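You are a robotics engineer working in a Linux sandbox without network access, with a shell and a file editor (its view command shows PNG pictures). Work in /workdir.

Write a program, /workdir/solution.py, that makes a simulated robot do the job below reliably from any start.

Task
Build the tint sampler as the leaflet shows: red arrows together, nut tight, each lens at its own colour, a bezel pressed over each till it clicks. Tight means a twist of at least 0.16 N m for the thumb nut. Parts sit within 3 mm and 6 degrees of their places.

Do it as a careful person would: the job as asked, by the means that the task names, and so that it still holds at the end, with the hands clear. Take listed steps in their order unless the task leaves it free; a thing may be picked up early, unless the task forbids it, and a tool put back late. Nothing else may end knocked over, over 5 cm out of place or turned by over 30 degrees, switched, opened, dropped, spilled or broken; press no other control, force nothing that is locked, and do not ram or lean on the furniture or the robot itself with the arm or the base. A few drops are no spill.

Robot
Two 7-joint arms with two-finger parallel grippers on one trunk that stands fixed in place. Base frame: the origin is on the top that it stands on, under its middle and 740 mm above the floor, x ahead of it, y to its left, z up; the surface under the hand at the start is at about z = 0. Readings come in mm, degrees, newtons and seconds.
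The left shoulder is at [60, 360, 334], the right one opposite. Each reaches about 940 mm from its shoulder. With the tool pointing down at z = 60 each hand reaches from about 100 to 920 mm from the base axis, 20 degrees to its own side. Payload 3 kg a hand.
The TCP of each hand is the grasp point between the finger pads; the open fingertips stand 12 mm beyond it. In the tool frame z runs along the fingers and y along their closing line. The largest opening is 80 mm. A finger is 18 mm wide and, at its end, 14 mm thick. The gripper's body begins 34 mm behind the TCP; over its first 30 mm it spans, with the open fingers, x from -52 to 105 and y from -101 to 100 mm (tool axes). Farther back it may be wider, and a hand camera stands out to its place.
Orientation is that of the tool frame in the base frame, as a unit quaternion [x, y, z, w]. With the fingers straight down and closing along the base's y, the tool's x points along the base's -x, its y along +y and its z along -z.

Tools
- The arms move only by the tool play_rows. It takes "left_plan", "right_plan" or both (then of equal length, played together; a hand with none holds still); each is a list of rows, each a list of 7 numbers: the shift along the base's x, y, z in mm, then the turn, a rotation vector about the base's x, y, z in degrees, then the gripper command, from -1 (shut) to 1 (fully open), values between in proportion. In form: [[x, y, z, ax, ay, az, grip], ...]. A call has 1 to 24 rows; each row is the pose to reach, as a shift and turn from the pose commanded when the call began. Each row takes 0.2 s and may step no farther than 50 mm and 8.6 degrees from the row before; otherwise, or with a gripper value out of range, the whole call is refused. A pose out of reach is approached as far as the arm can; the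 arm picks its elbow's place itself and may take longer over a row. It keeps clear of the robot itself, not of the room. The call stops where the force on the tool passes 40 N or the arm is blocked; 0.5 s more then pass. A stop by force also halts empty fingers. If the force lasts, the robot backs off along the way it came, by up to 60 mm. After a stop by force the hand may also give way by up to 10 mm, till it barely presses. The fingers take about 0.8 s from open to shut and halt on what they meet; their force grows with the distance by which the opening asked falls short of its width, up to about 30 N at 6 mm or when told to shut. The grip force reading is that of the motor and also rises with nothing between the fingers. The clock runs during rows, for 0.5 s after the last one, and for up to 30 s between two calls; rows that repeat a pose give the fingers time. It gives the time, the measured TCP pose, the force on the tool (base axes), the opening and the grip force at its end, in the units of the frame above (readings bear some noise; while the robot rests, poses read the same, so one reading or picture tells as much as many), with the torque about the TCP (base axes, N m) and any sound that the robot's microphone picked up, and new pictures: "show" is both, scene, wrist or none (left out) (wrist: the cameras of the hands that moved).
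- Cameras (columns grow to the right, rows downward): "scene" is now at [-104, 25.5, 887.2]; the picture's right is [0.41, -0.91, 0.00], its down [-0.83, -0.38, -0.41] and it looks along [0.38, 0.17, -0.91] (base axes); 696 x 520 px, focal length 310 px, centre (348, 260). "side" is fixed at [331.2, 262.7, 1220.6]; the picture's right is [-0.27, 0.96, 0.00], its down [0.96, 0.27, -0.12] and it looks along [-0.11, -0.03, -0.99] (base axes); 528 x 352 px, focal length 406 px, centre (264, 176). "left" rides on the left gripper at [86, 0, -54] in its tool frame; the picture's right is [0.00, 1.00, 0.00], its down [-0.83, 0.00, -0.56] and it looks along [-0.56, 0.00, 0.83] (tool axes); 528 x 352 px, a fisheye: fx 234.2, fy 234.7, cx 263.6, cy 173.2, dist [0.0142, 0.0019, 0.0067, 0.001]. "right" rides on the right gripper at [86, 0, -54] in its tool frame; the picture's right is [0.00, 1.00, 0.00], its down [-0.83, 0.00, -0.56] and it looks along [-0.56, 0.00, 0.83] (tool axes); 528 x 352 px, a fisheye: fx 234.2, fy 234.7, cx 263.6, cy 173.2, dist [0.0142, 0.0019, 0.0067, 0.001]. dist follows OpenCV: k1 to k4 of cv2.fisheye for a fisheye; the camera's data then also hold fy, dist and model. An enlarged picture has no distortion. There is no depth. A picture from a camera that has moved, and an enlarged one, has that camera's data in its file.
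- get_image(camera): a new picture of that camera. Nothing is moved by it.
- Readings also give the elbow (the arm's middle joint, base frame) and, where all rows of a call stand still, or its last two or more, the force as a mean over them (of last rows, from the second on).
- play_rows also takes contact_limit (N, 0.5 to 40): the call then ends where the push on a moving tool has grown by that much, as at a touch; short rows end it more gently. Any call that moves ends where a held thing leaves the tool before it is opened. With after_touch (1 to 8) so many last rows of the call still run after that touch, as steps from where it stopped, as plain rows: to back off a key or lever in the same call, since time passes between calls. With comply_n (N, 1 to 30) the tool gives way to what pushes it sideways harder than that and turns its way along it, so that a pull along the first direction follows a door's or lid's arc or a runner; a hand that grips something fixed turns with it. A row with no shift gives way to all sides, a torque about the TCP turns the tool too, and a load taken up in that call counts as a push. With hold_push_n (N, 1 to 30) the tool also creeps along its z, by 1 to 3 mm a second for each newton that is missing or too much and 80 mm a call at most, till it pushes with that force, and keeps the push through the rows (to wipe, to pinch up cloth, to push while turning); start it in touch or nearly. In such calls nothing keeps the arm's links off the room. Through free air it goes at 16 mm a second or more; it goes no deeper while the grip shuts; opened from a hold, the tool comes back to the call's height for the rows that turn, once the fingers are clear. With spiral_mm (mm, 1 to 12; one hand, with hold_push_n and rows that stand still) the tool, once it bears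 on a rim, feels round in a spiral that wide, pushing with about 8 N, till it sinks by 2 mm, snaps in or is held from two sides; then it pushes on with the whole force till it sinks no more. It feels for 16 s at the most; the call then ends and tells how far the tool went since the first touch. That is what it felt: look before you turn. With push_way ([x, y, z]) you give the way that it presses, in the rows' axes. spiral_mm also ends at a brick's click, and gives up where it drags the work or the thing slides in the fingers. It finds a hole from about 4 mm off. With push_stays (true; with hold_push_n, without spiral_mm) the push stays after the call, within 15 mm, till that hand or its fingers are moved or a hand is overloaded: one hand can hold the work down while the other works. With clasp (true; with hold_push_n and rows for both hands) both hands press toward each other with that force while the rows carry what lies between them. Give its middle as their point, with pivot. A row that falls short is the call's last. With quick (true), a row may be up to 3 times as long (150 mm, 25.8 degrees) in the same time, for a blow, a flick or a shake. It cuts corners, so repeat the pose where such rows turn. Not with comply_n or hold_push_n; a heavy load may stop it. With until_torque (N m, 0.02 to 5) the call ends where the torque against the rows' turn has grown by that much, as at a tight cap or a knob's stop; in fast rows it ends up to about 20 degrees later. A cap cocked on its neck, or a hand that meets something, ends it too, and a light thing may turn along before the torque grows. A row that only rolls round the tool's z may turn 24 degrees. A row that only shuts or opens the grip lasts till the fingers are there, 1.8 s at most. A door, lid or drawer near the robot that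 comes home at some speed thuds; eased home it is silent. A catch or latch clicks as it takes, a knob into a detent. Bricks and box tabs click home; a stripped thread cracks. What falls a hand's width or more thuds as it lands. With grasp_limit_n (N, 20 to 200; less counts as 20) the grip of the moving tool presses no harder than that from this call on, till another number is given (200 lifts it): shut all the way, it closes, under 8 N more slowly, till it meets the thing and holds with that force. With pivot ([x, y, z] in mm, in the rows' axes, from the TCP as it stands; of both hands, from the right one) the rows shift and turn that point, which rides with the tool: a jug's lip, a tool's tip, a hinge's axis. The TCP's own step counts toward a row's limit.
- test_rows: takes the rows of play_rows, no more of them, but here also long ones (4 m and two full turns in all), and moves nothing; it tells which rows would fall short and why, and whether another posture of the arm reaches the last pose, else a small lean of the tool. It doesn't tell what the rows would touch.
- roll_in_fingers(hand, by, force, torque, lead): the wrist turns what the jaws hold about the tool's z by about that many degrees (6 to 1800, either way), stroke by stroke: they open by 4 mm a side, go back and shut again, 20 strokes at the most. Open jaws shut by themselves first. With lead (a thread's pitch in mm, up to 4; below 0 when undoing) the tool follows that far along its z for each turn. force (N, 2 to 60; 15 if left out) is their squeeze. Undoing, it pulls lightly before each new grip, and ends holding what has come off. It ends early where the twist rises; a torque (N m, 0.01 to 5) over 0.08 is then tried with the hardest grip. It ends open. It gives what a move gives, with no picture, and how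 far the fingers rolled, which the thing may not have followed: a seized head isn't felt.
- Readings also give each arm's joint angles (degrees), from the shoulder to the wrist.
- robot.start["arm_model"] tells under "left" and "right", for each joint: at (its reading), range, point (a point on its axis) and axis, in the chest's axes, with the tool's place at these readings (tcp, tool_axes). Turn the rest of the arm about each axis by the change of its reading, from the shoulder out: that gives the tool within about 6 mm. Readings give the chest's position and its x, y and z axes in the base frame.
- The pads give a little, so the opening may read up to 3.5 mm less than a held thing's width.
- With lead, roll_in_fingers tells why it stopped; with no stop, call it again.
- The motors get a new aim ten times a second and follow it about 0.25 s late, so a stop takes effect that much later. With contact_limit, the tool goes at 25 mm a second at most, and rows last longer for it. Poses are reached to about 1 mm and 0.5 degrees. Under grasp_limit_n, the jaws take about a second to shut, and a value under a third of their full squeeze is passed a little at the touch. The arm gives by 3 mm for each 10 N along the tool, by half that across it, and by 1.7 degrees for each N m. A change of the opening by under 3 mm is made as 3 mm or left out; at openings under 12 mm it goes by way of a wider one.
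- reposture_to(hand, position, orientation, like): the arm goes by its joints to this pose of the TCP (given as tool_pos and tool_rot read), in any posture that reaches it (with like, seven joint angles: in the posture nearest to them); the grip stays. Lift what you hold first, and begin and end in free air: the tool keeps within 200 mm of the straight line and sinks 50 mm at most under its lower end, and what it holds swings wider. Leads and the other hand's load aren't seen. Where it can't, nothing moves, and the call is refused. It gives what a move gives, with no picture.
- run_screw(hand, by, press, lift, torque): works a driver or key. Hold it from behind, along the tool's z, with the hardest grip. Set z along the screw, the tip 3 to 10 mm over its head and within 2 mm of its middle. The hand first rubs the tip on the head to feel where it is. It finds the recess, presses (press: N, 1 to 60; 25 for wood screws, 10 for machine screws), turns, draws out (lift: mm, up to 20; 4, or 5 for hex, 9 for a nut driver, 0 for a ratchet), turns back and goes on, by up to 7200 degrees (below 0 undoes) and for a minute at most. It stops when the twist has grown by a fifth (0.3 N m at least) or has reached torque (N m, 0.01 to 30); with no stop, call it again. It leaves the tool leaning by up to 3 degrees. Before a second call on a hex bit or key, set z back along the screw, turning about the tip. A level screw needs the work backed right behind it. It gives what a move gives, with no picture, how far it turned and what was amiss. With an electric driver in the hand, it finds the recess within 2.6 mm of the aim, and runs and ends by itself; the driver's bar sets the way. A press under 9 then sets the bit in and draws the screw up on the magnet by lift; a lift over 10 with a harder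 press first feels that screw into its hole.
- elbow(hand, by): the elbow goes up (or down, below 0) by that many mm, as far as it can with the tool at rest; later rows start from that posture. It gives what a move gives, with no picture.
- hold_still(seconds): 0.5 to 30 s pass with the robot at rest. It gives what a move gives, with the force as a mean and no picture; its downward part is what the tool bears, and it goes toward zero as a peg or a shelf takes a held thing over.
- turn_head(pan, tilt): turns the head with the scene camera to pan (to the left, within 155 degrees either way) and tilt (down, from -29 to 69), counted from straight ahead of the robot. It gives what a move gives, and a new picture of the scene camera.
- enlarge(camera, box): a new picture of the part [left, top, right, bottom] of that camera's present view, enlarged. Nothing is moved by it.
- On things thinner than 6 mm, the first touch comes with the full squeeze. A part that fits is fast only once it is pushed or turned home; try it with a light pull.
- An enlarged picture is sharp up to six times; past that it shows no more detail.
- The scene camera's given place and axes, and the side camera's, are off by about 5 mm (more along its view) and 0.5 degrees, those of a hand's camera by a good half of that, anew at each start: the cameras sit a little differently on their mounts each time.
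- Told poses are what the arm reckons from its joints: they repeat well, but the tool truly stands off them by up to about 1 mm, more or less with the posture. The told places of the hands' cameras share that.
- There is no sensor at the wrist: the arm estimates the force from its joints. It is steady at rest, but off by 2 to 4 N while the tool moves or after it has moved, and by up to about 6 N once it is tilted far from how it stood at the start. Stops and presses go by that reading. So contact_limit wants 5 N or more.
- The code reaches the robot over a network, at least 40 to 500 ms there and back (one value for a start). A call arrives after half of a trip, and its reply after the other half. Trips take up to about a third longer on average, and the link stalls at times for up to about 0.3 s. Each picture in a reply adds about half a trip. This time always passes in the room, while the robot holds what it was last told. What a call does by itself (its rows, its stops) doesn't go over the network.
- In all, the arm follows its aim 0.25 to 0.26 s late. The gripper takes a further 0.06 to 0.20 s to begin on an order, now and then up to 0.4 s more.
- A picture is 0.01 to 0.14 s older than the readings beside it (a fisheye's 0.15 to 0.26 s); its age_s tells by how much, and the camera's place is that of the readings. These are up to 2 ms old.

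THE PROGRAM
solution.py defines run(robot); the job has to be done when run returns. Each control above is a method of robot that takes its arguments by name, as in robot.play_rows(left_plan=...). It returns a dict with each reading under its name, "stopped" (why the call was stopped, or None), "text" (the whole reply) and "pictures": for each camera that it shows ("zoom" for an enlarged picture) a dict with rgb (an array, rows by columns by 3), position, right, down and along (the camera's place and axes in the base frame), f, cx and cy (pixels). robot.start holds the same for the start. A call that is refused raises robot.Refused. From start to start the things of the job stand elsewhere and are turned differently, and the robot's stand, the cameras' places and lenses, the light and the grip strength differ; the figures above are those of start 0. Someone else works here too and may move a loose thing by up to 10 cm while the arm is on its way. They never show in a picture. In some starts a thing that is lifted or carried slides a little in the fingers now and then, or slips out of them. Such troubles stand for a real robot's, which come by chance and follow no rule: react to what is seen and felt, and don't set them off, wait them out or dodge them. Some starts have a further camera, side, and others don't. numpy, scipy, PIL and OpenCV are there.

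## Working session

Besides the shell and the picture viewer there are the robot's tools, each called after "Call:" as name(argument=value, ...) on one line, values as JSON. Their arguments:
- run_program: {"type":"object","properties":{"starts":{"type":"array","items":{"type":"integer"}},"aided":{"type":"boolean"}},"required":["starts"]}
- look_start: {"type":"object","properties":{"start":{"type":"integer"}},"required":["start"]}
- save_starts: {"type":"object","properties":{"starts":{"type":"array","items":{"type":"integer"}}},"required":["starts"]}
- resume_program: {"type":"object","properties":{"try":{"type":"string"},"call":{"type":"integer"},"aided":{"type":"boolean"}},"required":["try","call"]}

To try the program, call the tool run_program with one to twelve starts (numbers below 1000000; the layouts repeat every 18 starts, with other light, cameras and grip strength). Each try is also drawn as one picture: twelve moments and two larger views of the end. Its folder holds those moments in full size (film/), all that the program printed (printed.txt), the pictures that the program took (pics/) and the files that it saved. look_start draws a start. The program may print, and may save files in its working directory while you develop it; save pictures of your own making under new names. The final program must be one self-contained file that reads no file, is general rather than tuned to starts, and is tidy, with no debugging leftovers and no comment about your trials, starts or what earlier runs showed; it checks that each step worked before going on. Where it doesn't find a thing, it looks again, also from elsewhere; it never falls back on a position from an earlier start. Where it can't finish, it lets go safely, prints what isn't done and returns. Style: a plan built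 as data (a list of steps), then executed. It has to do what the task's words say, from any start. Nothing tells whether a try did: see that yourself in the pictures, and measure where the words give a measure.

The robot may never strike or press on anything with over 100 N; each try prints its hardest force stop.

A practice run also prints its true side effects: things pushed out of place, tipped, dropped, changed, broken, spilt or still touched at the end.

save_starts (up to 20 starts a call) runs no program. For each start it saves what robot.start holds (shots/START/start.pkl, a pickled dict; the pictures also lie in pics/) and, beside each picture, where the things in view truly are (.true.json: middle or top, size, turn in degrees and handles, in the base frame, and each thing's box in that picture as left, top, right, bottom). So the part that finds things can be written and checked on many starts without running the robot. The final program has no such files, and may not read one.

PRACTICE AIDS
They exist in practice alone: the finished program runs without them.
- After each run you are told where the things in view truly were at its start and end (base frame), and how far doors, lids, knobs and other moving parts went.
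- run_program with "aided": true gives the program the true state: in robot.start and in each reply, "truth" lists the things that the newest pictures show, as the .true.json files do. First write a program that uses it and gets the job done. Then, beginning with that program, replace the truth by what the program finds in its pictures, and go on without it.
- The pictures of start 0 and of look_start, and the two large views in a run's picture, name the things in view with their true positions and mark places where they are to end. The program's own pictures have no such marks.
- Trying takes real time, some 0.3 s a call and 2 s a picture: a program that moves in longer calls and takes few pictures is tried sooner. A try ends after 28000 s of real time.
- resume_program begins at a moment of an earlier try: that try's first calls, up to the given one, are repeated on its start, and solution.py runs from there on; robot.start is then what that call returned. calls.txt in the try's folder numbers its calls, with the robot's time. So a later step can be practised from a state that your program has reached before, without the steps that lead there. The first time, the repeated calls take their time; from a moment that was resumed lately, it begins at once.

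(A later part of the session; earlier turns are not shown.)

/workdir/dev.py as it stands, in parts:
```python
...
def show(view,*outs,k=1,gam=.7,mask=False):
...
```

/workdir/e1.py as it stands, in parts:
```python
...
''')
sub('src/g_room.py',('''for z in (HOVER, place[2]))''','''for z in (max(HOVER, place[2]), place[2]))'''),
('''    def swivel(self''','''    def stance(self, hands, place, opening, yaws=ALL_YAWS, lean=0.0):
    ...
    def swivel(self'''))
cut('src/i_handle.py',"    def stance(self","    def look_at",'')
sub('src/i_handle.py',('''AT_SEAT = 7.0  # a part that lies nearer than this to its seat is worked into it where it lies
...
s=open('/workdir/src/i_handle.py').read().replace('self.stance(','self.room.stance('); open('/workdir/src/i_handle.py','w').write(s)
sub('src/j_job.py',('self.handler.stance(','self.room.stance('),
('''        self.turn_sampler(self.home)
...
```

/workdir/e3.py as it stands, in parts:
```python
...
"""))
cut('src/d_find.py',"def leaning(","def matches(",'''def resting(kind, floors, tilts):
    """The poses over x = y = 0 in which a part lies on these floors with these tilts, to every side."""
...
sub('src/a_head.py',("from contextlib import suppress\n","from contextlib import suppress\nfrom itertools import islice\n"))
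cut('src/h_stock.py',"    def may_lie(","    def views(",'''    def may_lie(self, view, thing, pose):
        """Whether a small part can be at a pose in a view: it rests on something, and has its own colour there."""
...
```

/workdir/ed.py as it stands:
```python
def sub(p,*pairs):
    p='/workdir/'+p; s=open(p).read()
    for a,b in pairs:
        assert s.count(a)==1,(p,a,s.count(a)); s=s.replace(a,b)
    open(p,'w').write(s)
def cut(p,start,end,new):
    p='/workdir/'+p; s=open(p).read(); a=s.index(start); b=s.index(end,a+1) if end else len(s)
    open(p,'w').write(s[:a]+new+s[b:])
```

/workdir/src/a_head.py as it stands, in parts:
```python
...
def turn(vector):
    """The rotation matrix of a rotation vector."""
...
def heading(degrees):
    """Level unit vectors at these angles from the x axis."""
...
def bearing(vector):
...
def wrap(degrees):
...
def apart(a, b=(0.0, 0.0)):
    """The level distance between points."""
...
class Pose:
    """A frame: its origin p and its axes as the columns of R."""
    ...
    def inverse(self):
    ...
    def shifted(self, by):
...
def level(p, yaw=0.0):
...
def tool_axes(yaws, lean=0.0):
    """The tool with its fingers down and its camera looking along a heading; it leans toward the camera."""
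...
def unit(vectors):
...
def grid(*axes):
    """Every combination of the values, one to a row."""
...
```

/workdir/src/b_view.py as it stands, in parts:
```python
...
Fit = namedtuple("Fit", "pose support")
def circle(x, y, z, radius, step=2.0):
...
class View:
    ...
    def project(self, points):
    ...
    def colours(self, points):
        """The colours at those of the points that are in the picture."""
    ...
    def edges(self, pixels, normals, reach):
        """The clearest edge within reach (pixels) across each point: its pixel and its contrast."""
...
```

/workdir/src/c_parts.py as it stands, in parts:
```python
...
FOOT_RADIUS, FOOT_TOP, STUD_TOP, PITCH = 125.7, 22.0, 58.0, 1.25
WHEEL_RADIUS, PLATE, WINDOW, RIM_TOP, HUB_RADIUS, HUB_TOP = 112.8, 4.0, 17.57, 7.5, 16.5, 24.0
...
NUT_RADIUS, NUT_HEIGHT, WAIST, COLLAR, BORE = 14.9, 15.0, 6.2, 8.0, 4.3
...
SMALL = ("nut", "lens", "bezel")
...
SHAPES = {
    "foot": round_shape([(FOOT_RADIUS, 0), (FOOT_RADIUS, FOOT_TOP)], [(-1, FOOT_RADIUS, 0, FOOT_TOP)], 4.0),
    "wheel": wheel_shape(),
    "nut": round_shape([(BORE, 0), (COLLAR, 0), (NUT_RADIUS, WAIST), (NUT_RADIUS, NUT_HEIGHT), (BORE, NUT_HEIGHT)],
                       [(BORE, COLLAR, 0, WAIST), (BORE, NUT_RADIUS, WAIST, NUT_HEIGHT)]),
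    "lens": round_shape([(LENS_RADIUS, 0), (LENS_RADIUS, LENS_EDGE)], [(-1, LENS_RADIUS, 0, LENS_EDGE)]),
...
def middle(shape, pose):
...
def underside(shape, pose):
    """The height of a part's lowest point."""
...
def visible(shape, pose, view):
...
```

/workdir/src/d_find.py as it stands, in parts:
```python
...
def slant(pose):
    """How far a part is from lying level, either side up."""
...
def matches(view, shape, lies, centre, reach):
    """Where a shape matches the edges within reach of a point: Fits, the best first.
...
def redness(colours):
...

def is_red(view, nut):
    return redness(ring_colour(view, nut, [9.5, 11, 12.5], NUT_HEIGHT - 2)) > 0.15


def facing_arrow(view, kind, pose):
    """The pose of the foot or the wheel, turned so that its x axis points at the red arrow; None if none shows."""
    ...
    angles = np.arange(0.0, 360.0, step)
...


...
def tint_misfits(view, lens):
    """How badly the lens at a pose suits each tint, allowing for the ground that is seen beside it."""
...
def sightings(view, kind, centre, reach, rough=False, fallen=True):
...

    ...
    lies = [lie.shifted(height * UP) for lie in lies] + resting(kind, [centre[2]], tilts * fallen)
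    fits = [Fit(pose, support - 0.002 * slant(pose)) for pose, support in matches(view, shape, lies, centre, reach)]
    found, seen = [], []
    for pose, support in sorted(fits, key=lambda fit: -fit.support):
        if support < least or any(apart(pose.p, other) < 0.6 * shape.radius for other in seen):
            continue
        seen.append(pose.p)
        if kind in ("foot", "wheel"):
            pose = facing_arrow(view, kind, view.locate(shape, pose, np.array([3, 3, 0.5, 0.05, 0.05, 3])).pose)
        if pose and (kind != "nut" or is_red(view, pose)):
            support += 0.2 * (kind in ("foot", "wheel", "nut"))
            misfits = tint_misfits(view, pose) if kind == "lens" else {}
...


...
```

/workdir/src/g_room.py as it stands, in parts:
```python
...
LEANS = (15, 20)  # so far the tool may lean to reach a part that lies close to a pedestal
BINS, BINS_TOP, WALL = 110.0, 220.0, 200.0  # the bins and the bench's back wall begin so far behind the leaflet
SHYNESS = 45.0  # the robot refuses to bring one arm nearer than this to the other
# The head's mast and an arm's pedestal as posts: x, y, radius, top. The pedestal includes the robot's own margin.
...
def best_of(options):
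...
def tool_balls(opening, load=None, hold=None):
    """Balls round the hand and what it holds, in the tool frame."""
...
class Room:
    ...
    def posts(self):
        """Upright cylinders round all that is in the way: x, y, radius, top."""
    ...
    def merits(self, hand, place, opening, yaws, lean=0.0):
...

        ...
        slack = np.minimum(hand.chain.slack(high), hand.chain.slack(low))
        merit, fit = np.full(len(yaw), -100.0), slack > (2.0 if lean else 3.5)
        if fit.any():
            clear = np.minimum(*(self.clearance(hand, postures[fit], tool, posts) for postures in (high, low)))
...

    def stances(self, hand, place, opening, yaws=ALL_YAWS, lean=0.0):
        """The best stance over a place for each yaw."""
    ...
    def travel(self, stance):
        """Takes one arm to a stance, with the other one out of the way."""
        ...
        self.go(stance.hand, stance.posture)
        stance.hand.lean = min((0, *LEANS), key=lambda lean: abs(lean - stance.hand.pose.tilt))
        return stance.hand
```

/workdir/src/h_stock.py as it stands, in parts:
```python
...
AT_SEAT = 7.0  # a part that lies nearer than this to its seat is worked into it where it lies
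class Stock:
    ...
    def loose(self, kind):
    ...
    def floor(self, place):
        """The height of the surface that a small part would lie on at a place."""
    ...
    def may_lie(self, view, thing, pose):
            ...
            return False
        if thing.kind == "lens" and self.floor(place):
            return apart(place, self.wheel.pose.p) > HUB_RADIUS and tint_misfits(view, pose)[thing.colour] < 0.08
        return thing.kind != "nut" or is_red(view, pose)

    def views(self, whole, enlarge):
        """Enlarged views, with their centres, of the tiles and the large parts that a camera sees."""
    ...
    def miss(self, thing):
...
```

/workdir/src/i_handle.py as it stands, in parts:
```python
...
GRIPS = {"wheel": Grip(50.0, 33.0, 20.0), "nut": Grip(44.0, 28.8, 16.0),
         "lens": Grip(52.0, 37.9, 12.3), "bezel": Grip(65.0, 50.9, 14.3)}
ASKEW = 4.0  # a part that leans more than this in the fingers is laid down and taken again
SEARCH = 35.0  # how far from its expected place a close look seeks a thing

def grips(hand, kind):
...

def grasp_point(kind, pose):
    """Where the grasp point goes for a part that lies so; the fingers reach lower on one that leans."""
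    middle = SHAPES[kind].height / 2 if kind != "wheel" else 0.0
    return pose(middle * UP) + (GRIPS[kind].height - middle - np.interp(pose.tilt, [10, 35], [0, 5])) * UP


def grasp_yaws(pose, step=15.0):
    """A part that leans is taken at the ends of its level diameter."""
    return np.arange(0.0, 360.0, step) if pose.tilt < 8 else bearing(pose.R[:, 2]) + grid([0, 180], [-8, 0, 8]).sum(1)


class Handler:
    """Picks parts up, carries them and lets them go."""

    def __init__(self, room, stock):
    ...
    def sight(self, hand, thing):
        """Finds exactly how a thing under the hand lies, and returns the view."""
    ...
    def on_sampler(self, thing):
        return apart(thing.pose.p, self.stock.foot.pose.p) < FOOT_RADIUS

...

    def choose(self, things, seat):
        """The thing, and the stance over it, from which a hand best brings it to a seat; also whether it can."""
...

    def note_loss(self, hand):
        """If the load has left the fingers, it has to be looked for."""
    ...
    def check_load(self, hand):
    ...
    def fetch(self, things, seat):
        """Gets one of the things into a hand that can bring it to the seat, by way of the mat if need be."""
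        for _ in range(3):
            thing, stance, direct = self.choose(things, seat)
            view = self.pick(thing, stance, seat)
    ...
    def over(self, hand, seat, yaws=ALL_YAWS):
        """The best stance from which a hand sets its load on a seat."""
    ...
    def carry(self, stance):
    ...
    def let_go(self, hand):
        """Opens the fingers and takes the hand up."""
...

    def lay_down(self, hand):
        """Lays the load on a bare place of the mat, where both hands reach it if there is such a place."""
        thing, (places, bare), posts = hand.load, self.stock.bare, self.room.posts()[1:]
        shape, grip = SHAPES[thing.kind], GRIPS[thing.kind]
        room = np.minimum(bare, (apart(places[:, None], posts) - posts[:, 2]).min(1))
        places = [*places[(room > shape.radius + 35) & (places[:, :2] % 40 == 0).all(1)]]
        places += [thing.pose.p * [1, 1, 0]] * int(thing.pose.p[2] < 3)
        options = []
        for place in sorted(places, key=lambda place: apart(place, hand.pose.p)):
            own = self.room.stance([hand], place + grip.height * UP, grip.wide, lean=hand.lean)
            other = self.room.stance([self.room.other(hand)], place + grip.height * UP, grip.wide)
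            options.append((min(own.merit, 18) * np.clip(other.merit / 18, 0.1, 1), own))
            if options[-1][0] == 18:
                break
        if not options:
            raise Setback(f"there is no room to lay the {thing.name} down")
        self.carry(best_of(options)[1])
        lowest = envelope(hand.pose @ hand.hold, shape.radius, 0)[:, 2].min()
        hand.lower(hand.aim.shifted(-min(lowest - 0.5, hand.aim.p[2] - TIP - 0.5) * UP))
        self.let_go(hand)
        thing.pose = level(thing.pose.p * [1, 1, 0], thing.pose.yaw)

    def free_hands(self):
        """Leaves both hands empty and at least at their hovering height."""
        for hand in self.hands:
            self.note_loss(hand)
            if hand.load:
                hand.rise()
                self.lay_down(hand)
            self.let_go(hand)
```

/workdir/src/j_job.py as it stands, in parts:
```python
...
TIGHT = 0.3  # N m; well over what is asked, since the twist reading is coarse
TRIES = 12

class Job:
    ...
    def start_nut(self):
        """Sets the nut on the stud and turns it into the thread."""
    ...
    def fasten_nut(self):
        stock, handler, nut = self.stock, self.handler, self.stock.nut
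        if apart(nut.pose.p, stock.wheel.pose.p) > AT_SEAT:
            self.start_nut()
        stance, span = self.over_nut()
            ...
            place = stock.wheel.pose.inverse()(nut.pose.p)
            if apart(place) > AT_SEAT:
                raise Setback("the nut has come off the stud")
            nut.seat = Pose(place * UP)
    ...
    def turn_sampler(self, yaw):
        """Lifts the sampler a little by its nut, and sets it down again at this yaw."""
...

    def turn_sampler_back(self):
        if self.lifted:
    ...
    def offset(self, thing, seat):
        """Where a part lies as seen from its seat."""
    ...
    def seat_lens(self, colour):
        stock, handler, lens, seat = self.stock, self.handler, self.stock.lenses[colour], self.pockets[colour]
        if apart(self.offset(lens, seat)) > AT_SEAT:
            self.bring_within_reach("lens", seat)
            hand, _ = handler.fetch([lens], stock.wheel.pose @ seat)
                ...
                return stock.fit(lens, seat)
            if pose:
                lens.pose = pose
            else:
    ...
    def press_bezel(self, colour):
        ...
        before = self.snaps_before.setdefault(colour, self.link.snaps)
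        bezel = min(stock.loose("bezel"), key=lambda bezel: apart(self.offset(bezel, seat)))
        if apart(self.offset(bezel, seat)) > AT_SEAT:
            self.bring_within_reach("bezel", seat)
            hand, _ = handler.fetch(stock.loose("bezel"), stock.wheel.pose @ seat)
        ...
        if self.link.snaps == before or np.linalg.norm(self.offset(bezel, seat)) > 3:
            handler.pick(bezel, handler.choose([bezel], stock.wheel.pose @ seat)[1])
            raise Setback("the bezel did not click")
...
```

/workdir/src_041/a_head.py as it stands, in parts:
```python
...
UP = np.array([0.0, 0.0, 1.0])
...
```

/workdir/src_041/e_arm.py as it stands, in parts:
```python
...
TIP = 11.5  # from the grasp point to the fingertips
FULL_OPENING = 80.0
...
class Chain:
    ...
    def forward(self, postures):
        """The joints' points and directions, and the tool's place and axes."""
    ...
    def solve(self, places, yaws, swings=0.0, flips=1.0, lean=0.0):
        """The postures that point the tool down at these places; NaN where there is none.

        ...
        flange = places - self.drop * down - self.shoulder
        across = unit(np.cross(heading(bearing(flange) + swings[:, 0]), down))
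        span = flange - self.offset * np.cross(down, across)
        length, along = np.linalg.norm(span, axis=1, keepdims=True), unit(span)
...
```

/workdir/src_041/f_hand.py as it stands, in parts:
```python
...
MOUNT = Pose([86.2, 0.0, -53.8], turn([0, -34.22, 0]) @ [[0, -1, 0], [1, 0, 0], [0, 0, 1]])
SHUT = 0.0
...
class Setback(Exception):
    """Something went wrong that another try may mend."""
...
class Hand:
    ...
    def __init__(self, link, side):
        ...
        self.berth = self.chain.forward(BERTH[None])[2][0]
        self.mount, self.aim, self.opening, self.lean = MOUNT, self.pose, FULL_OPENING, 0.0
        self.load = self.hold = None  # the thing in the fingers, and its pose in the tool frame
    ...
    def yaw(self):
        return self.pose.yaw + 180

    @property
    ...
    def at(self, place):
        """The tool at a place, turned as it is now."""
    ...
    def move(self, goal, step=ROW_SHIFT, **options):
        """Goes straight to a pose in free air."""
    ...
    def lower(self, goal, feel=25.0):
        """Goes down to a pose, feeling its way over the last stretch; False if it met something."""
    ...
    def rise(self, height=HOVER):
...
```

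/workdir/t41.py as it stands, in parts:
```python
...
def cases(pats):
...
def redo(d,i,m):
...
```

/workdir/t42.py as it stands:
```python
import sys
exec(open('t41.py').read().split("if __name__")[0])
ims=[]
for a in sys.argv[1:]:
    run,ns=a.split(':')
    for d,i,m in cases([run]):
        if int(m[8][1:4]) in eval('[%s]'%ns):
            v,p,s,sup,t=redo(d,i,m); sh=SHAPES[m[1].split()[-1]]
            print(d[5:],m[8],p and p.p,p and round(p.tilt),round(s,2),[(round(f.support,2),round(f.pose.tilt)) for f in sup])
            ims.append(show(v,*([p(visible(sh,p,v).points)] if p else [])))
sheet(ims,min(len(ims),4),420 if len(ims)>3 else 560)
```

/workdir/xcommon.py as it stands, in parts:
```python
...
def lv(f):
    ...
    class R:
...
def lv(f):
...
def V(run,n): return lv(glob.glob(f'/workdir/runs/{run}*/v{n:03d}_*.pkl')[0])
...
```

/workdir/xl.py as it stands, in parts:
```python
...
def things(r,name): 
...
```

View /workdir/v/a.png

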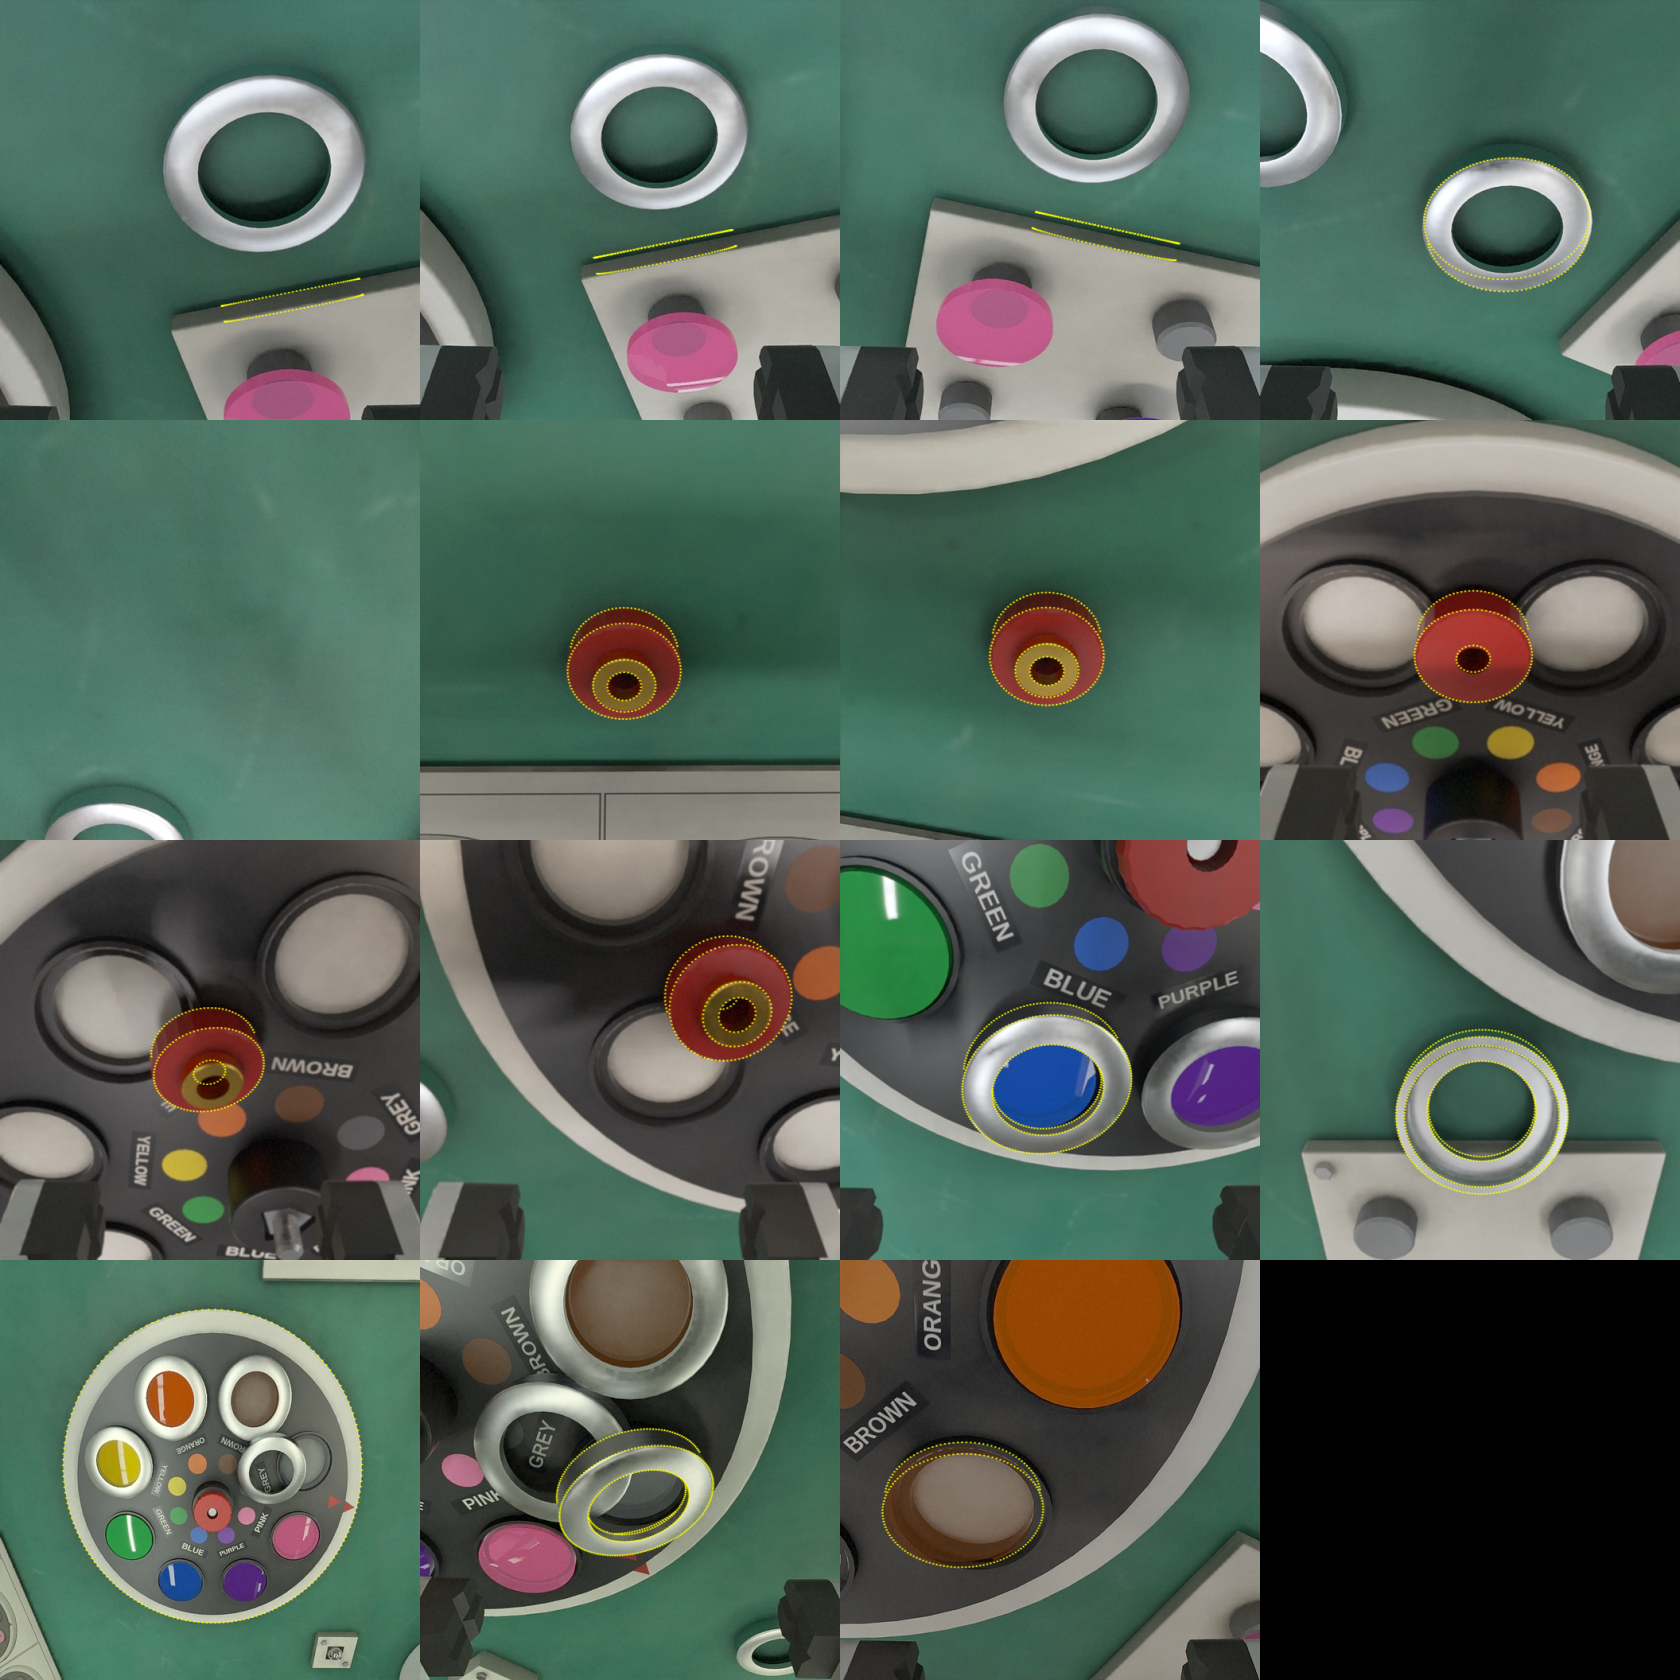

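```bash
cd /workdir && cat > e4.py <<'E'
from ed import *
cut('src/d_find.py',"def is_red(","def facing_arrow",'''def credible(view, kind, pose):
    """The nut is red but for the collar on its underside. Other parts, seen edge-on, could be any straight edges."""
    facing = unit(view.camera.p - pose.p) @ pose.R[:, 2]
    if kind != "nut":
        return abs(facing) > 0.3
    ring = circle(0, 0, NUT_HEIGHT, 7.0) if facing > 0.3 else circle(0, 0, WAIST + 3, 12.0)
    red = redness(view.colours(pose(ring.points))) > 0.12
    return red.sum() > 0.7 * len(red)


''')
sub('src/d_find.py',
("""    fits = [Fit(pose, support - 0.002 * slant(pose)) for pose, support in matches(view, shape, lies, centre, reach)]
""","""    fits = [Fit(pose, support - 0.002 * slant(pose) * (kind != "nut"))
            for pose, support in matches(view, shape, lies, centre, reach)]
"""),
("""        if support < least or any(apart(pose.p, other) < 0.6 * shape.radius for other in seen):
            continue
""","""        if support < least or any(apart(pose.p, other) < 0.6 * shape.radius for other in seen) \\
                or not credible(view, kind, pose):
            continue
"""),
("""        if pose and (kind != "nut" or is_red(view, pose)):
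""","""        if pose:
"""))
sub('src/h_stock.py',
("""        if thing.kind == "lens" and self.floor(place):
            return apart(place, self.wheel.pose.p) > HUB_RADIUS and tint_misfits(view, pose)[thing.colour] < 0.08
        return thing.kind != "nut" or is_red(view, pose)
""","""        if thing.kind == "lens" and self.floor(place):
            if apart(place, self.wheel.pose.p) < HUB_RADIUS or tint_misfits(view, pose)[thing.colour] > 0.08:
                return False
        return credible(view, thing.kind, pose)
"""))
sub('src/e_arm.py',
("""        across = unit(np.cross(heading(bearing(flange) + swings[:, 0]), down))
""","""        across = (heading(bearing(flange) + swings[:, 0] + 90)[:, None] @ tool_axes(yaws[:, 0]) @ tool.mT)[:, 0]
""".replace('tool.mT','tool.transpose(0, 2, 1)')),
('"""The postures that point the tool down at these places; NaN where there is none.','"""The postures that point the tool down, or at a lean, at these places; NaN where there is none.'))
sub('src/f_hand.py',
("self.mount, self.aim, self.opening, self.lean = MOUNT, self.pose, FULL_OPENING, 0.0","self.mount, self.aim, self.opening = MOUNT, self.pose, FULL_OPENING"),
("""        return self.pose.yaw + 180
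""","""        return float(bearing(self.pose.R[:, 1])) - 90

    @property
    def lean(self):
        return -5 * round(np.degrees(np.arcsin(np.clip(self.pose.R[2, 0], -1, 1))) / 5)
"""))
sub('src/g_room.py',
("""        stance.hand.lean = min((0, *LEANS), key=lambda lean: abs(lean - stance.hand.pose.tilt))
""",""),
("""        merit, fit = np.full(len(yaw), -100.0), slack > (2.0 if lean else 3.5)
""","""        merit = np.full(len(yaw), -100.0)
        fit = (slack > (2.0 if lean else 3.5)) & (hand.chain.forward(low)[0][:, 4, 2] > LOWEST_WRIST)
"""),
("SHYNESS = 45.0","LOWEST_WRIST = 115.0\nSHYNESS = 45.0"))
sub('src/i_handle.py',
("""SEARCH = 35.0""","""TUMBLED = 50.0  # a part that leans more than this has to be turned over
SPARE = 3.5  # a part that has fallen on the sampler is still gripped from this much higher up
SEARCH = 35.0"""))
cut('src/i_handle.py',"def grasp_point(","class Handler",'''def grasp_point(kind, pose):
    """Where the grasp point goes for a part that lies so; the fingers reach lower on one that leans."""
    shape = SHAPES[kind]
    return middle(shape, pose) + (GRIPS[kind].height - shape.height / 2 - np.interp(slant(pose), [10, 35], [0, 5])) * UP


def grasp_yaws(pose, step=15.0):
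    """A part that leans is taken at the ends of its level diameter; a tumbled one with its top toward the camera."""
    if slant(pose) < 8:
        return np.arange(0.0, 360.0, step)
    return bearing(pose.R[:, 2]) + grid([180] if pose.tilt > TUMBLED else [0, 180], [-8, 0, 8]).sum(1)


''')
cut('src/i_handle.py',"    def choose(","    def note_loss",'''    def takes(self, thing, hand, lean=0.0):
        """The stances from which a hand takes a thing, one for each of the grasp yaws."""
        place = grasp_point(thing.kind, thing.pose) + SPARE * self.on_sampler(thing) * UP
        return self.room.stances(hand, place, GRIPS[thing.kind].wide, grasp_yaws(thing.pose, 5.0 if lean else 15.0), lean)

    def shifting(self, thing):
        """The best stance for taking a thing only to lay it down again. A lean helps to turn a tumbled one over."""
        weights = {0: 0.1, LEANS[-1]: 1.0} if thing.pose.tilt > TUMBLED else {0: 1.0, **dict.fromkeys(LEANS, 0.3)}
        options = [(weight * take.merit, take) for lean, weight in weights.items() for hand in self.hands
                   for take in self.takes(thing, hand, lean) if thing.kind in SMALL or not lean]
        return best_of(options)[1]

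    def choose(self, things, seat):
        """The thing, and the stance over it, from which a hand best brings it to a seat; also whether it can."""
        kind, room = things[0].kind, self.room
        goal, opening = grasp_point(kind, seat), GRIPS[kind].wide
        puts = {hand: room.stances(hand, goal, opening) for hand in self.hands}
        options = []
        for thing in things:
            easiest = 0.0
            for hand in self.hands if thing.pose.tilt < TUMBLED else ():
                takes = self.takes(thing, hand)
                ends = [best_of(puts[hand])] * len(takes)
                if kind == "wheel":
                    ends = room.stances(hand, goal, opening, grasp_yaws(thing.pose) + seat.yaw - thing.pose.yaw)
                for take, put in zip(takes, ends):
                    if take.merit > 0 and put.merit > 0:
                        both = min(take.merit, put.merit) + 0.1 * (take.merit + put.merit)
                        options.append((both * (1 if hand.parked else 1.6), thing, take, True))
                        easiest = max(easiest, take.merit)
            if easiest < 5:
                take = self.shifting(thing)
                options.append((0.15 * take.merit, thing, take, False))
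        return best_of(options)[1:]

    def reach_down(self, hand, thing):
        """Lowers the open fingers round a thing. On the sampler they feel their way as far down as they get."""
        x, y, z = grasp_point(thing.kind, thing.pose) - 0.12 * hand.lean * heading(hand.yaw)
        z, spare = max(z, TIP + 0.5 + 0.14 * hand.lean), SPARE * (self.on_sampler(thing) and thing.kind in SMALL)
        if not hand.lower(hand.at([x, y, z - spare])) and hand.pose.p[2] > z + spare + 0.5:
            for side in (-1, 1):
                x, y, z = hand.pose([0, side * (hand.width / 2 + 7), TIP])
                self.room.snags = self.room.snags[-3:] + [(x, y, 3.0, z + 2)]
            raise Setback(f"the fingers met something beside the {thing.name}")

    def pick(self, thing, stance, seat=None):
        """Takes a thing that lies under the stance and lifts it, unless it is at its seat already."""
        hand, tilt = self.room.travel(stance), thing.pose.tilt
        hand.grip(GRIPS[thing.kind].wide)
        view = self.sight(hand, thing)
        if seat and lies_at(thing, seat):
            raise Setback(f"the {thing.name} lies at its seat")
        if abs(thing.pose.tilt - tilt) > TUMBLED or np.abs(wrap(grasp_yaws(thing.pose) - hand.yaw)).min() > 8:
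            raise Setback(f"the {thing.name} has to be taken another way")
        self.reach_down(hand, thing)
        hand.grip(SHUT)
        if not grips(hand, thing.kind):
            self.stock.miss(thing)
        pose = thing.pose if thing.kind == "wheel" else thing.pose @ level([0, 0, 0], hand.yaw - thing.pose.yaw)
        hand.hold = hand.pose.inverse() @ pose
        if self.on_sampler(thing):
            hand.move(hand.aim.shifted(10 * UP), contact_limit=9)
        hand.load = thing
        hand.rise()
        self.check_load(hand)
        return view

''')
sub('src/i_handle.py',
("def grasp_point(",'''def lies_at(thing, seat):
    return apart(thing.pose.p, seat.p) < AT_SEAT and thing.pose.tilt < 25


def grasp_point('''),
("        for _ in range(3):\n            thing, stance, direct","        for _ in range(5):\n            thing, stance, direct"),
("return apart(thing.pose.p, self.stock.foot.pose.p) < FOOT_RADIUS","return apart(thing.pose.p, self.stock.foot.pose.p) < FOOT_RADIUS and thing is not self.stock.foot"))
cut('src/i_handle.py',"    def lay_down(","    def free_hands",'''    def lay_down(self, hand):
        """Lays the load on a bare place of the mat, where both hands reach it if there is such a place.

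        The hand leans back as far as it takes for a tumbled load to tip onto its underside.
        """
        thing, (places, bare), posts = hand.load, self.stock.bare, self.room.posts()[1:]
        shape, grip, balls = SHAPES[thing.kind], GRIPS[thing.kind], tool_balls(hand.width)
        tools = {lean: Pose([0, 0, 0], tool_axes(0.0, lean)) for lean in (hand.lean, *LEANS_BACK)}
        lean = min(tools, key=lambda lean: np.clip((tools[lean] @ hand.hold).tilt, 35, 78))
        height = max(0.5 - underside(shape, tools[lean] @ hand.hold),
                     (balls[:, 3] - tools[lean](balls[:, :3])[:, 2]).max() + 4.0 * (lean < -30))
        room = np.minimum(bare, (apart(places[:, None], posts) - posts[:, 2]).min(1))
        places = [*places[(room > shape.radius + 35) & (places[:, :2] % 40 == 0).all(1)]]
        places += [thing.pose.p * [1, 1, 0]] * int(thing.pose.p[2] < 3)
        options = []
        for place in sorted(places, key=lambda place: apart(place, hand.pose.p)):
            own = self.room.stance([hand], place + height * UP, grip.wide, lean=lean)
            other = self.room.stance([self.room.other(hand)], place + grip.height * UP, grip.wide)
            options.append((min(own.merit, 18) * np.clip(other.merit / 18, 0.1, 1), own))
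            if options[-1][0] == 18:
                break
        if not options:
            raise Setback(f"there is no room to lay the {thing.name} down")
        self.carry(best_of(options)[1])
        hand.lower(Pose([*hand.aim.p[:2], height], hand.aim.R))
        self.let_go(hand)
        thing.pose = level(middle(shape, thing.pose) * [1, 1, 0], thing.pose.yaw)

''')
sub('src/i_handle.py',("SPARE = 3.5","LEANS_BACK = (0, -30, -60, -90)\nSPARE = 3.5"))
sub('src/j_job.py',
("TRIES = 12","TRIES = 20"),
("        if apart(nut.pose.p, stock.wheel.pose.p) > AT_SEAT:\n            self.start_nut()","        if not lies_at(nut, stock.wheel.pose):\n            self.start_nut()"),
("""            if apart(place) > AT_SEAT:
""","""            if not lies_at(nut, stock.wheel.pose):
"""),
("""    def turn_sampler_back(self):""",'''    def clear_sampler(self, seat):
        """Lays what has fallen on the sampler back on the mat, but for a part that lies at this seat."""
        stock, handler = self.stock, self.handler
        for thing in [thing for kind in SMALL for thing in stock.loose(kind) if handler.on_sampler(thing)]:
            if not lies_at(thing, stock.wheel.pose @ seat):
                stance = handler.shifting(thing)
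                if stance.merit <= 0:
                    stock.in_doubt = True
                    self.turn_sampler(stock.wheel.pose.yaw - 90)
                    raise Setback(f"the {thing.name} lay out of reach on the sampler")
                handler.pick(thing, stance, stock.wheel.pose @ seat)
                handler.lay_down(stance.hand)

    def turn_sampler_back(self):'''),
("""        if apart(self.offset(lens, seat)) > AT_SEAT:
            self.bring_within_reach""","""        self.clear_sampler(seat)
        if not lies_at(lens, stock.wheel.pose @ seat):
            self.bring_within_reach"""),
("""            if apart(self.offset(lens, seat)) > AT_SEAT:
                break""","""            if not lies_at(lens, stock.wheel.pose @ seat):
                break"""),
("""        bezel = min(stock.loose("bezel"), key=lambda bezel: apart(self.offset(bezel, seat)))
        if apart(self.offset(bezel, seat)) > AT_SEAT:
""","""        self.clear_sampler(seat)
        bezel = min(stock.loose("bezel"), key=lambda bezel: apart(self.offset(bezel, seat)))
        if not lies_at(bezel, stock.wheel.pose @ seat):
"""),
("handler.pick(bezel, handler.choose([bezel], stock.wheel.pose @ seat)[1])","handler.pick(bezel, handler.shifting(bezel))"))
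E
python e4.py && python build.py && cat t10.py | head -80; python t42.py 041_start99:31,34,39,42 042_start1017:9,11 042_start1024:7,9,15 | cut -c1-70
```

```text
1929 lines
exec(open('xcommon.py').read())
from lay import layout
from t3 import FR
import time,sys
BZ=json.load(open('bezels.json'))
ORDER=[3,2,1,0,7,6,5,4]
def fake(i):
    job=Job(FR(i)); job.link.readings=dict(job.link.readings); L=layout(i); st=job.stock
    for h in job.hands:
        def tp(q,h=h):
            r=job.link.readings; r[h.side+'_joint angles']=q; _,_,p,R=h.chain.forward(q[None]); r[h.side+'_tool_pos']=p[0]; r[h.side+'_tool_rot']=Rotation.from_matrix(R[0]).as_quat(); h.n=getattr(h,'n',0)+1; h.aim=h.pose
        h.take_posture=tp
        p=np.array([*h.pose.p[:2],max(333,h.pose.p[2])]); reach=(p-h.chain.shoulder)*[1,1,0]
        p=p+unit(reach)*min(440-apart(reach),0)
        tp(h.chain.solve(p,h.yaw)[0])
    for h in job.hands: job.room.park(h)
    pic=job.link.readings['pictures']['scene']; job.room.leaflet=find_leaflet(View(pic,told_camera(pic))).pose
    lv_=lambda r,z:level([r[0],r[1],z],r[3]-90 if len(r)>3 else 0)
    st.foot.pose=lv_(L['foot'][0],0); st.wheel.pose=lv_(L['wheel'][0],0); st.nut.pose=lv_(L['nut'][0],0)
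    for t,r in zip(st.lenses.values(),L['lens']): t.pose=lv_(r,20); job.room.things.append(Thing('peg',pose=lv_(r,0)))
    for t,r in zip(st.bezels,BZ[str(i)]): t.pose=lv_(r,0)
    return job
def one(i):
    job=fake(i); st,H,room=job.stock,job.handler,job.room; out=['park%s'%[h.n for h in job.hands]]; t0=time.time()
    def do(things,seat,tries=0):
        thing,take,direct=H.choose(things,seat); h=take.hand; h.n=0; tag='%s%s%.0f'%(thing.kind[0],h.side[0].upper(),take.merit)
        try:
            room.travel(take); h.load=thing; g=grasp_point(thing.kind,thing.pose); h.hold=Pose(g,h.pose.R).inverse()@thing.pose
            job.link.readings[h.side+'_width']=GRIPS[thing.kind].width
            if direct:
                s=H.over(h,seat,[seat.yaw+h.yaw-thing.pose.yaw]) if thing.kind=='wheel' else H.over(h,seat)
                out.append(tag+'/%.0f'%s.merit); H.carry(s)
                if h.n>3: out[-1]+='(%d)'%h.n
            else: out.append(tag+'/RELAY%s'%thing.pose.p[:2].round()+'lean'*(h.lean>5))
        except Setback as e:
            out.append(tag+' FAIL[%s %s]'%(thing.pose.p.round(),e))
            if tries<8: h.load=None; return do(things,seat,tries+1)
        h.load=None; thing.pose=seat; return thing
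    def ts(yaw):
        if abs(wrap(st.wheel.pose.yaw-yaw))>10: out.append('TURN%.0f'%wrap(yaw-job.home)); st.move_sampler(level(st.wheel.pose.p,yaw))
    job.turn_sampler=ts
    try: H.visit=None; s=room.stance(H.hands,[*st.foot.pose.p[:2],HOVER],80,st.foot.pose.yaw + grid([-70, 70], range(-45, 46, 15)).sum(1)); out.append('visit%.0f'%s.merit); room.travel(s)
    except Setback as e: out.append('FAIL visit %s'%e)
    W=st.foot.pose.shifted(22*UP); do([st.wheel],W); st.fit(st.wheel,Pose([0,0,0])); st.fit(st.foot,Pose(-22*UP)); job.home=W.yaw
    do([st.nut],W.shifted(32*UP)); st.fit(st.nut,Pose(24*UP))
    for h in job.hands:
        s,span=room.swivel(h,W.p+48*UP,44); out.append('sw%.0f:%d'%(s.merit,span))
    for k,t in zip(ORDER,st.lenses.values()):
        if t.pose:
            job.bring_within_reach('lens',Pose(POCKETS[k])); do([t],st.wheel.pose@Pose(POCKETS[k])); st.fit(t,Pose(POCKETS[k]))
    B=[b for b in st.bezels if b.pose]
    for k in ORDER[:len(B)]:
        job.bring_within_reach('bezel',Pose(POCKETS[k])); b=do(B,st.wheel.pose@Pose(POCKETS[k])); B.remove(b); st.fit(b,Pose(POCKETS[k]))
    job.turn_sampler_back()
    try: job.stand_clear()
    except Setback as e: out.append('FAIL end')
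    import re
    keep=[o for o in out if not re.fullmatch(r'\w\w(1[2-9]|[23]\d)/(1[2-9]|[23]\d)',o)]
    return '%d %.0fs '%(i,time.time()-t0)+' '.join(keep)
if __name__=='__main__':
    from multiprocessing import Pool
    for r in Pool().imap(one,list(map(int,sys.argv[1:])) or range(18)): print(r,flush=True)
041_start99 v031_lens None None 0 [(0.44, 0), (0.38, 0), (0.44, 0), (0
041_start99 v034_lens None None 0 [(0.33, 0), (0.34, 0), (0.38, 0), (0
041_start99 v039_lens [ 329.56 -469.35   17.44] 31 0.63 [(0.46, 0), (0
041_start99 v042_lens [ 340.41 -493.64   35.73] 81 0.69 [(0.48, 0), (0
042_start1017 v009_nut [ 491.69 -117.79   14.45] 179 0.88 [(0.78, 0), 
042_start1017 v011_nut [ 448.62 -196.89   14.78] 179 0.85 [(0.5, 26), 
042_start1024 v007_nut [415.95 180.83  25.96] 0 0.88 [(0.88, 0), (0.88
042_start1024 v009_nut [352.18 122.48  23.23] 10 0.8 [(0.42, 0), (0.37
042_start1024 v015_nut [349.52 127.    43.96] 170 0.94 [(0.51, 0), (0.
```

```bash
cd /workdir && cat > t43.py <<'E'
exec(open('t41.py').read().split("if __name__")[0])
seen=set()
for d,i,m in cases(['038_','041_','042_']):
    if m[1]!='nut' or not m[3]: continue
    v=lv(f'{d}/{m[8]}.pkl'); P=Pose(np.array(m[3].split(),float))
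    if d in seen and '1024' not in d and '1017' not in d: continue
    seen.add(d)
    if float(m[5])>3: continue
    print(d[5:],m[8],np.percentile(redness(v.colours(P(circle(0,0,15,7.).points))),[10,30,50,90]))
v=V('042_start1024',15); P=Pose([349.52,127,43.96],turn([180,0,0]))
for r,n,p in(('042_start1017',9,[491.69,-117.79,14.45]),('042_start1017',11,[448.62,-196.89,14.78])):
  v=V(r,n); P=Pose(p,turn([180,0,0])); print('brass',np.percentile(redness(v.colours(P(circle(0,0,0,6.).points))),[10,30,50,90]),'under',np.percentile(redness(v.colours(P(circle(0,0,9.2,12.).points))),[10,30,50,90]))
E
python t43.py | awk '!s[$1]++ || /brass/'
```

```text
038_start72 v005_nut [0.43 0.44 0.45 0.48]
038_start78 v005_nut [0.45 0.46 0.47 0.5 ]
038_start80 v005_nut [0.39 0.4  0.41 0.42]
038_start81 v005_nut [0.43 0.46 0.47 0.5 ]
038_start82 v005_nut [0.47 0.49 0.49 0.51]
038_start89 v005_nut [0.4  0.41 0.41 0.43]
041_start73 v005_nut [0.36 0.37 0.38 0.39]
041_start76 v005_nut [0.42 0.44 0.47 0.5 ]
041_start83 v005_nut [0.42 0.43 0.44 0.47]
041_start84 v005_nut [0.34 0.35 0.36 0.39]
041_start85 v005_nut [0.4  0.41 0.41 0.42]
041_start86 v005_nut [0.29 0.31 0.32 0.35]
041_start87 v005_nut [0.47 0.48 0.49 0.52]
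041_start99 v005_nut [0.43 0.44 0.44 0.45]
042_start1010 v005_nut [0.41 0.42 0.42 0.43]
042_start1011 v005_nut [0.38 0.39 0.4  0.41]
042_start1013 v005_nut [0.36 0.39 0.39 0.4 ]
042_start1015 v005_nut [0.27 0.27 0.28 0.3 ]
042_start1017 v005_nut [0.45 0.46 0.47 0.48]
042_start1024 v005_nut [0.45 0.46 0.47 0.49]
brass [0.12 0.12 0.12 0.12] under [0.12 0.39 0.42 0.5 ]
brass [0.11 0.11 0.11 0.11] under [0.11 0.36 0.4  0.49]
```

```bash
cd /workdir && python - <<'E'
from ed import *
sub('src/d_find.py',("pose(ring.points))) > 0.12\n    return red.sum() > 0.7 * len(red)","pose(ring.points))) > 0.16\n    return red.sum() > 0.65 * len(red)"))
E
python t42.py 042_start1017:9,11 042_start1024:7,9,15 | cut -c1-70; export OMP_NUM_THREADS=1 OPENBLAS_NUM_THREADS=1; timeout 560 python t10.py 2>&1 | cut -c1-330
```

```text
042_start1017 v009_nut [ 491.69 -117.79   14.45] 179 0.88 [(0.42, 0), 
042_start1017 v011_nut [ 448.62 -196.89   14.78] 179 0.85 [(0.32, 0), 
042_start1024 v007_nut [415.95 180.83  25.96] 0 0.88 [(0.88, 0), (0.88
042_start1024 v009_nut [352.18 122.48  23.23] 10 0.8 [(0.42, 0), (0.37
042_start1024 v015_nut [349.52 127.    43.96] 170 0.94 [(0.55, 22), (0
0 12s park[3, 3] visit30 wL21/22(4) nL30/22(4) sw18:270 sw23:255 lR18/28(4) bR32/26(4) TURN-180 bL30/15(5) bR24/RELAY[ 74. 219.]lean
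1 8s park[3, 3] visit30 wL31/31(4) sw24:270 sw24:270 lL27/16(4) lL26/29(4) lL28/25(4) bL32/26(4) bR31/26(4) bR30/26(4) bR19/23(4)
2 8s park[3, 3] visit30 sw20:285 sw23:255 lL27/19(4) lL26/21(4) bR31/26(4) bR32/26(4) bR32/26(4) bR30/26(4) bR30/24(4)
3 6s park[3, 3] visit30 wL20/24(4) sw21:285 sw23:255 lL27/19(4) lL26/21(4) bR31/26(4) bR32/26(4) bR20/23(4)
4 7s park[3, 3] visit30 wL18/24(4) sw20:285 sw23:255 lL27/19(4) lL26/21(4) bR31/26(4) bR31/26(4) bR30/26(4) bR26/26(4) bR19/23(4)
5 6s park[3, 3] visit30 wL19/31(4) sw23:255 sw24:270 lL26/16(4) lL26/29(4) lL27/25(4) bR28/26(4)
6 9s park[3, 3] visit30 sw20:285 sw23:255 lL26/20(4) lL27/21(4) bL31/26(4) bR32/26(4) bR23/26(4) bR20/25(4) bL24/RELAY[ 197. -350.]lean
7 7s park[3, 3] visit30 wL19/31(4) sw24:270 sw23:270 lL27/18(4) lL27/20(4) lL28/29(4) bR31/26(4) bR32/26(4) bR26/26(4) bL25/20(4)
8 15s park[3, 3] visit30 sw14:300 sw19:270 lR24/27(4) TURN-180 lR17/29(4) lR26/29(4) TURN0 bR29/26(4) TURN-180 bL30/17(4) bL16 FAIL[[-32. 162.   0.] there is no clear route for the left arm] bL7 FAIL[[-32. 162.   0.] there is no clear route for the left arm] bR11/RELAY[-32. 162.]lean
9 7s park[3, 2] visit30 wL30/30(4) sw23:255 sw20:285 TURN-180 lR14/RELAY[ 174. -458.]lean lR22/16(4) TURN0 bR31/17(4) bR31/11 TURN-180 bR32/12(4) bR29/17(4) bR17/11 TURN0 bR4/RELAY[  -1. -491.]lean
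10 13s park[3, 3] visit30 nL29/20(4) sw17:300 sw23:255 lL26/20(4) lL26/16(4) bR19/25(5) bR28/RELAY[135. 227.]lean bR27/RELAY[588.  12.]lean
11 9s park[3, 2] visit30 wL23/27(4) sw22:285 sw23:270 lL26/18(4) lL26/24(4) bR31/25(4) bR29/26(4) bR22/25(4) bR19/25(4) bL25/RELAY[  69. -214.]lean
12 10s park[3, 3] visit30 wL18/20(4) nL30/20(4) sw17:300 sw23:255 lL27/19(4) bL31/16(5) bL25/19(5) bL24/25(4)
13 6s park[3, 3] visit30 wL22/31(4) sw24:270 sw23:270 lL27/RELAY[ 232. -325.]lean lL26/30(4) bL29/26(4) bL27/16(4) bR20/23(4)
14 10s park[3, 3] visit30 wL31/31(4) sw24:270 sw24:270 lL26/16(4) lL27/29(4) lL28/26(4) bR31/26(4) bR17/25(5) bL29/RELAY[  60. -188.]lean
15 8s park[3, 3] visit30 nL28/23(4) sw20:285 sw23:255 bR31/26(4) TURN-180 bR30/26(4)
16 8s park[3, 3] visit30 sw21:285 sw23:255 lL27/19(4) lL26/21(4) bR31/26(4) bR32/26(4) bR27/26(4) bR31/26(4) bL26/24(4)
17 10s park[3, 3] visit30 sw24:270 sw24:270 lL26/17(4) lL26/29(4) bL29/14(4) bR25/26(4) bL30/RELAY[ 247. -370.]lean bL30/RELAY[ 114. -211.]lean
```

```bash
cd /workdir && cat > t44.py <<'E'
exec(open('t41.py').read().split("if __name__")[0])
for d,i,m in cases(['042_start1024']):
    if m[8].startswith('v009'):
        v,p,s,sup,t=redo(d,i,m)
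        print(np.sort(redness(v.colours(p(circle(0,0,15,7.).points)))), unit(v.camera.p-p.p)@p.R[:,2])
        q=[f for f in sup if f.pose.tilt>160][2].pose
        ims=[]
        for P in (p,q):
            im=show(v,P(visible(SHAPES['nut'],P,v).points),P(circle(0,0,15,7.).points),k=3); c=(v.project(p.p+8*UP)*3).astype(int); r=330
            ims.append(im[c[1]-r:c[1]+r,c[0]-r:c[0]+r])
        sheet(ims,2,500)
E
python t44.py
```

```text
[0.11 0.13 0.13 0.13 0.13 0.22 0.27 0.42 0.43 0.44 0.46 0.46 0.47 0.47 0.48 0.49 0.51 0.52 0.52 0.53 0.56 0.56 0.56 0.57] 0.7762591910964691
```

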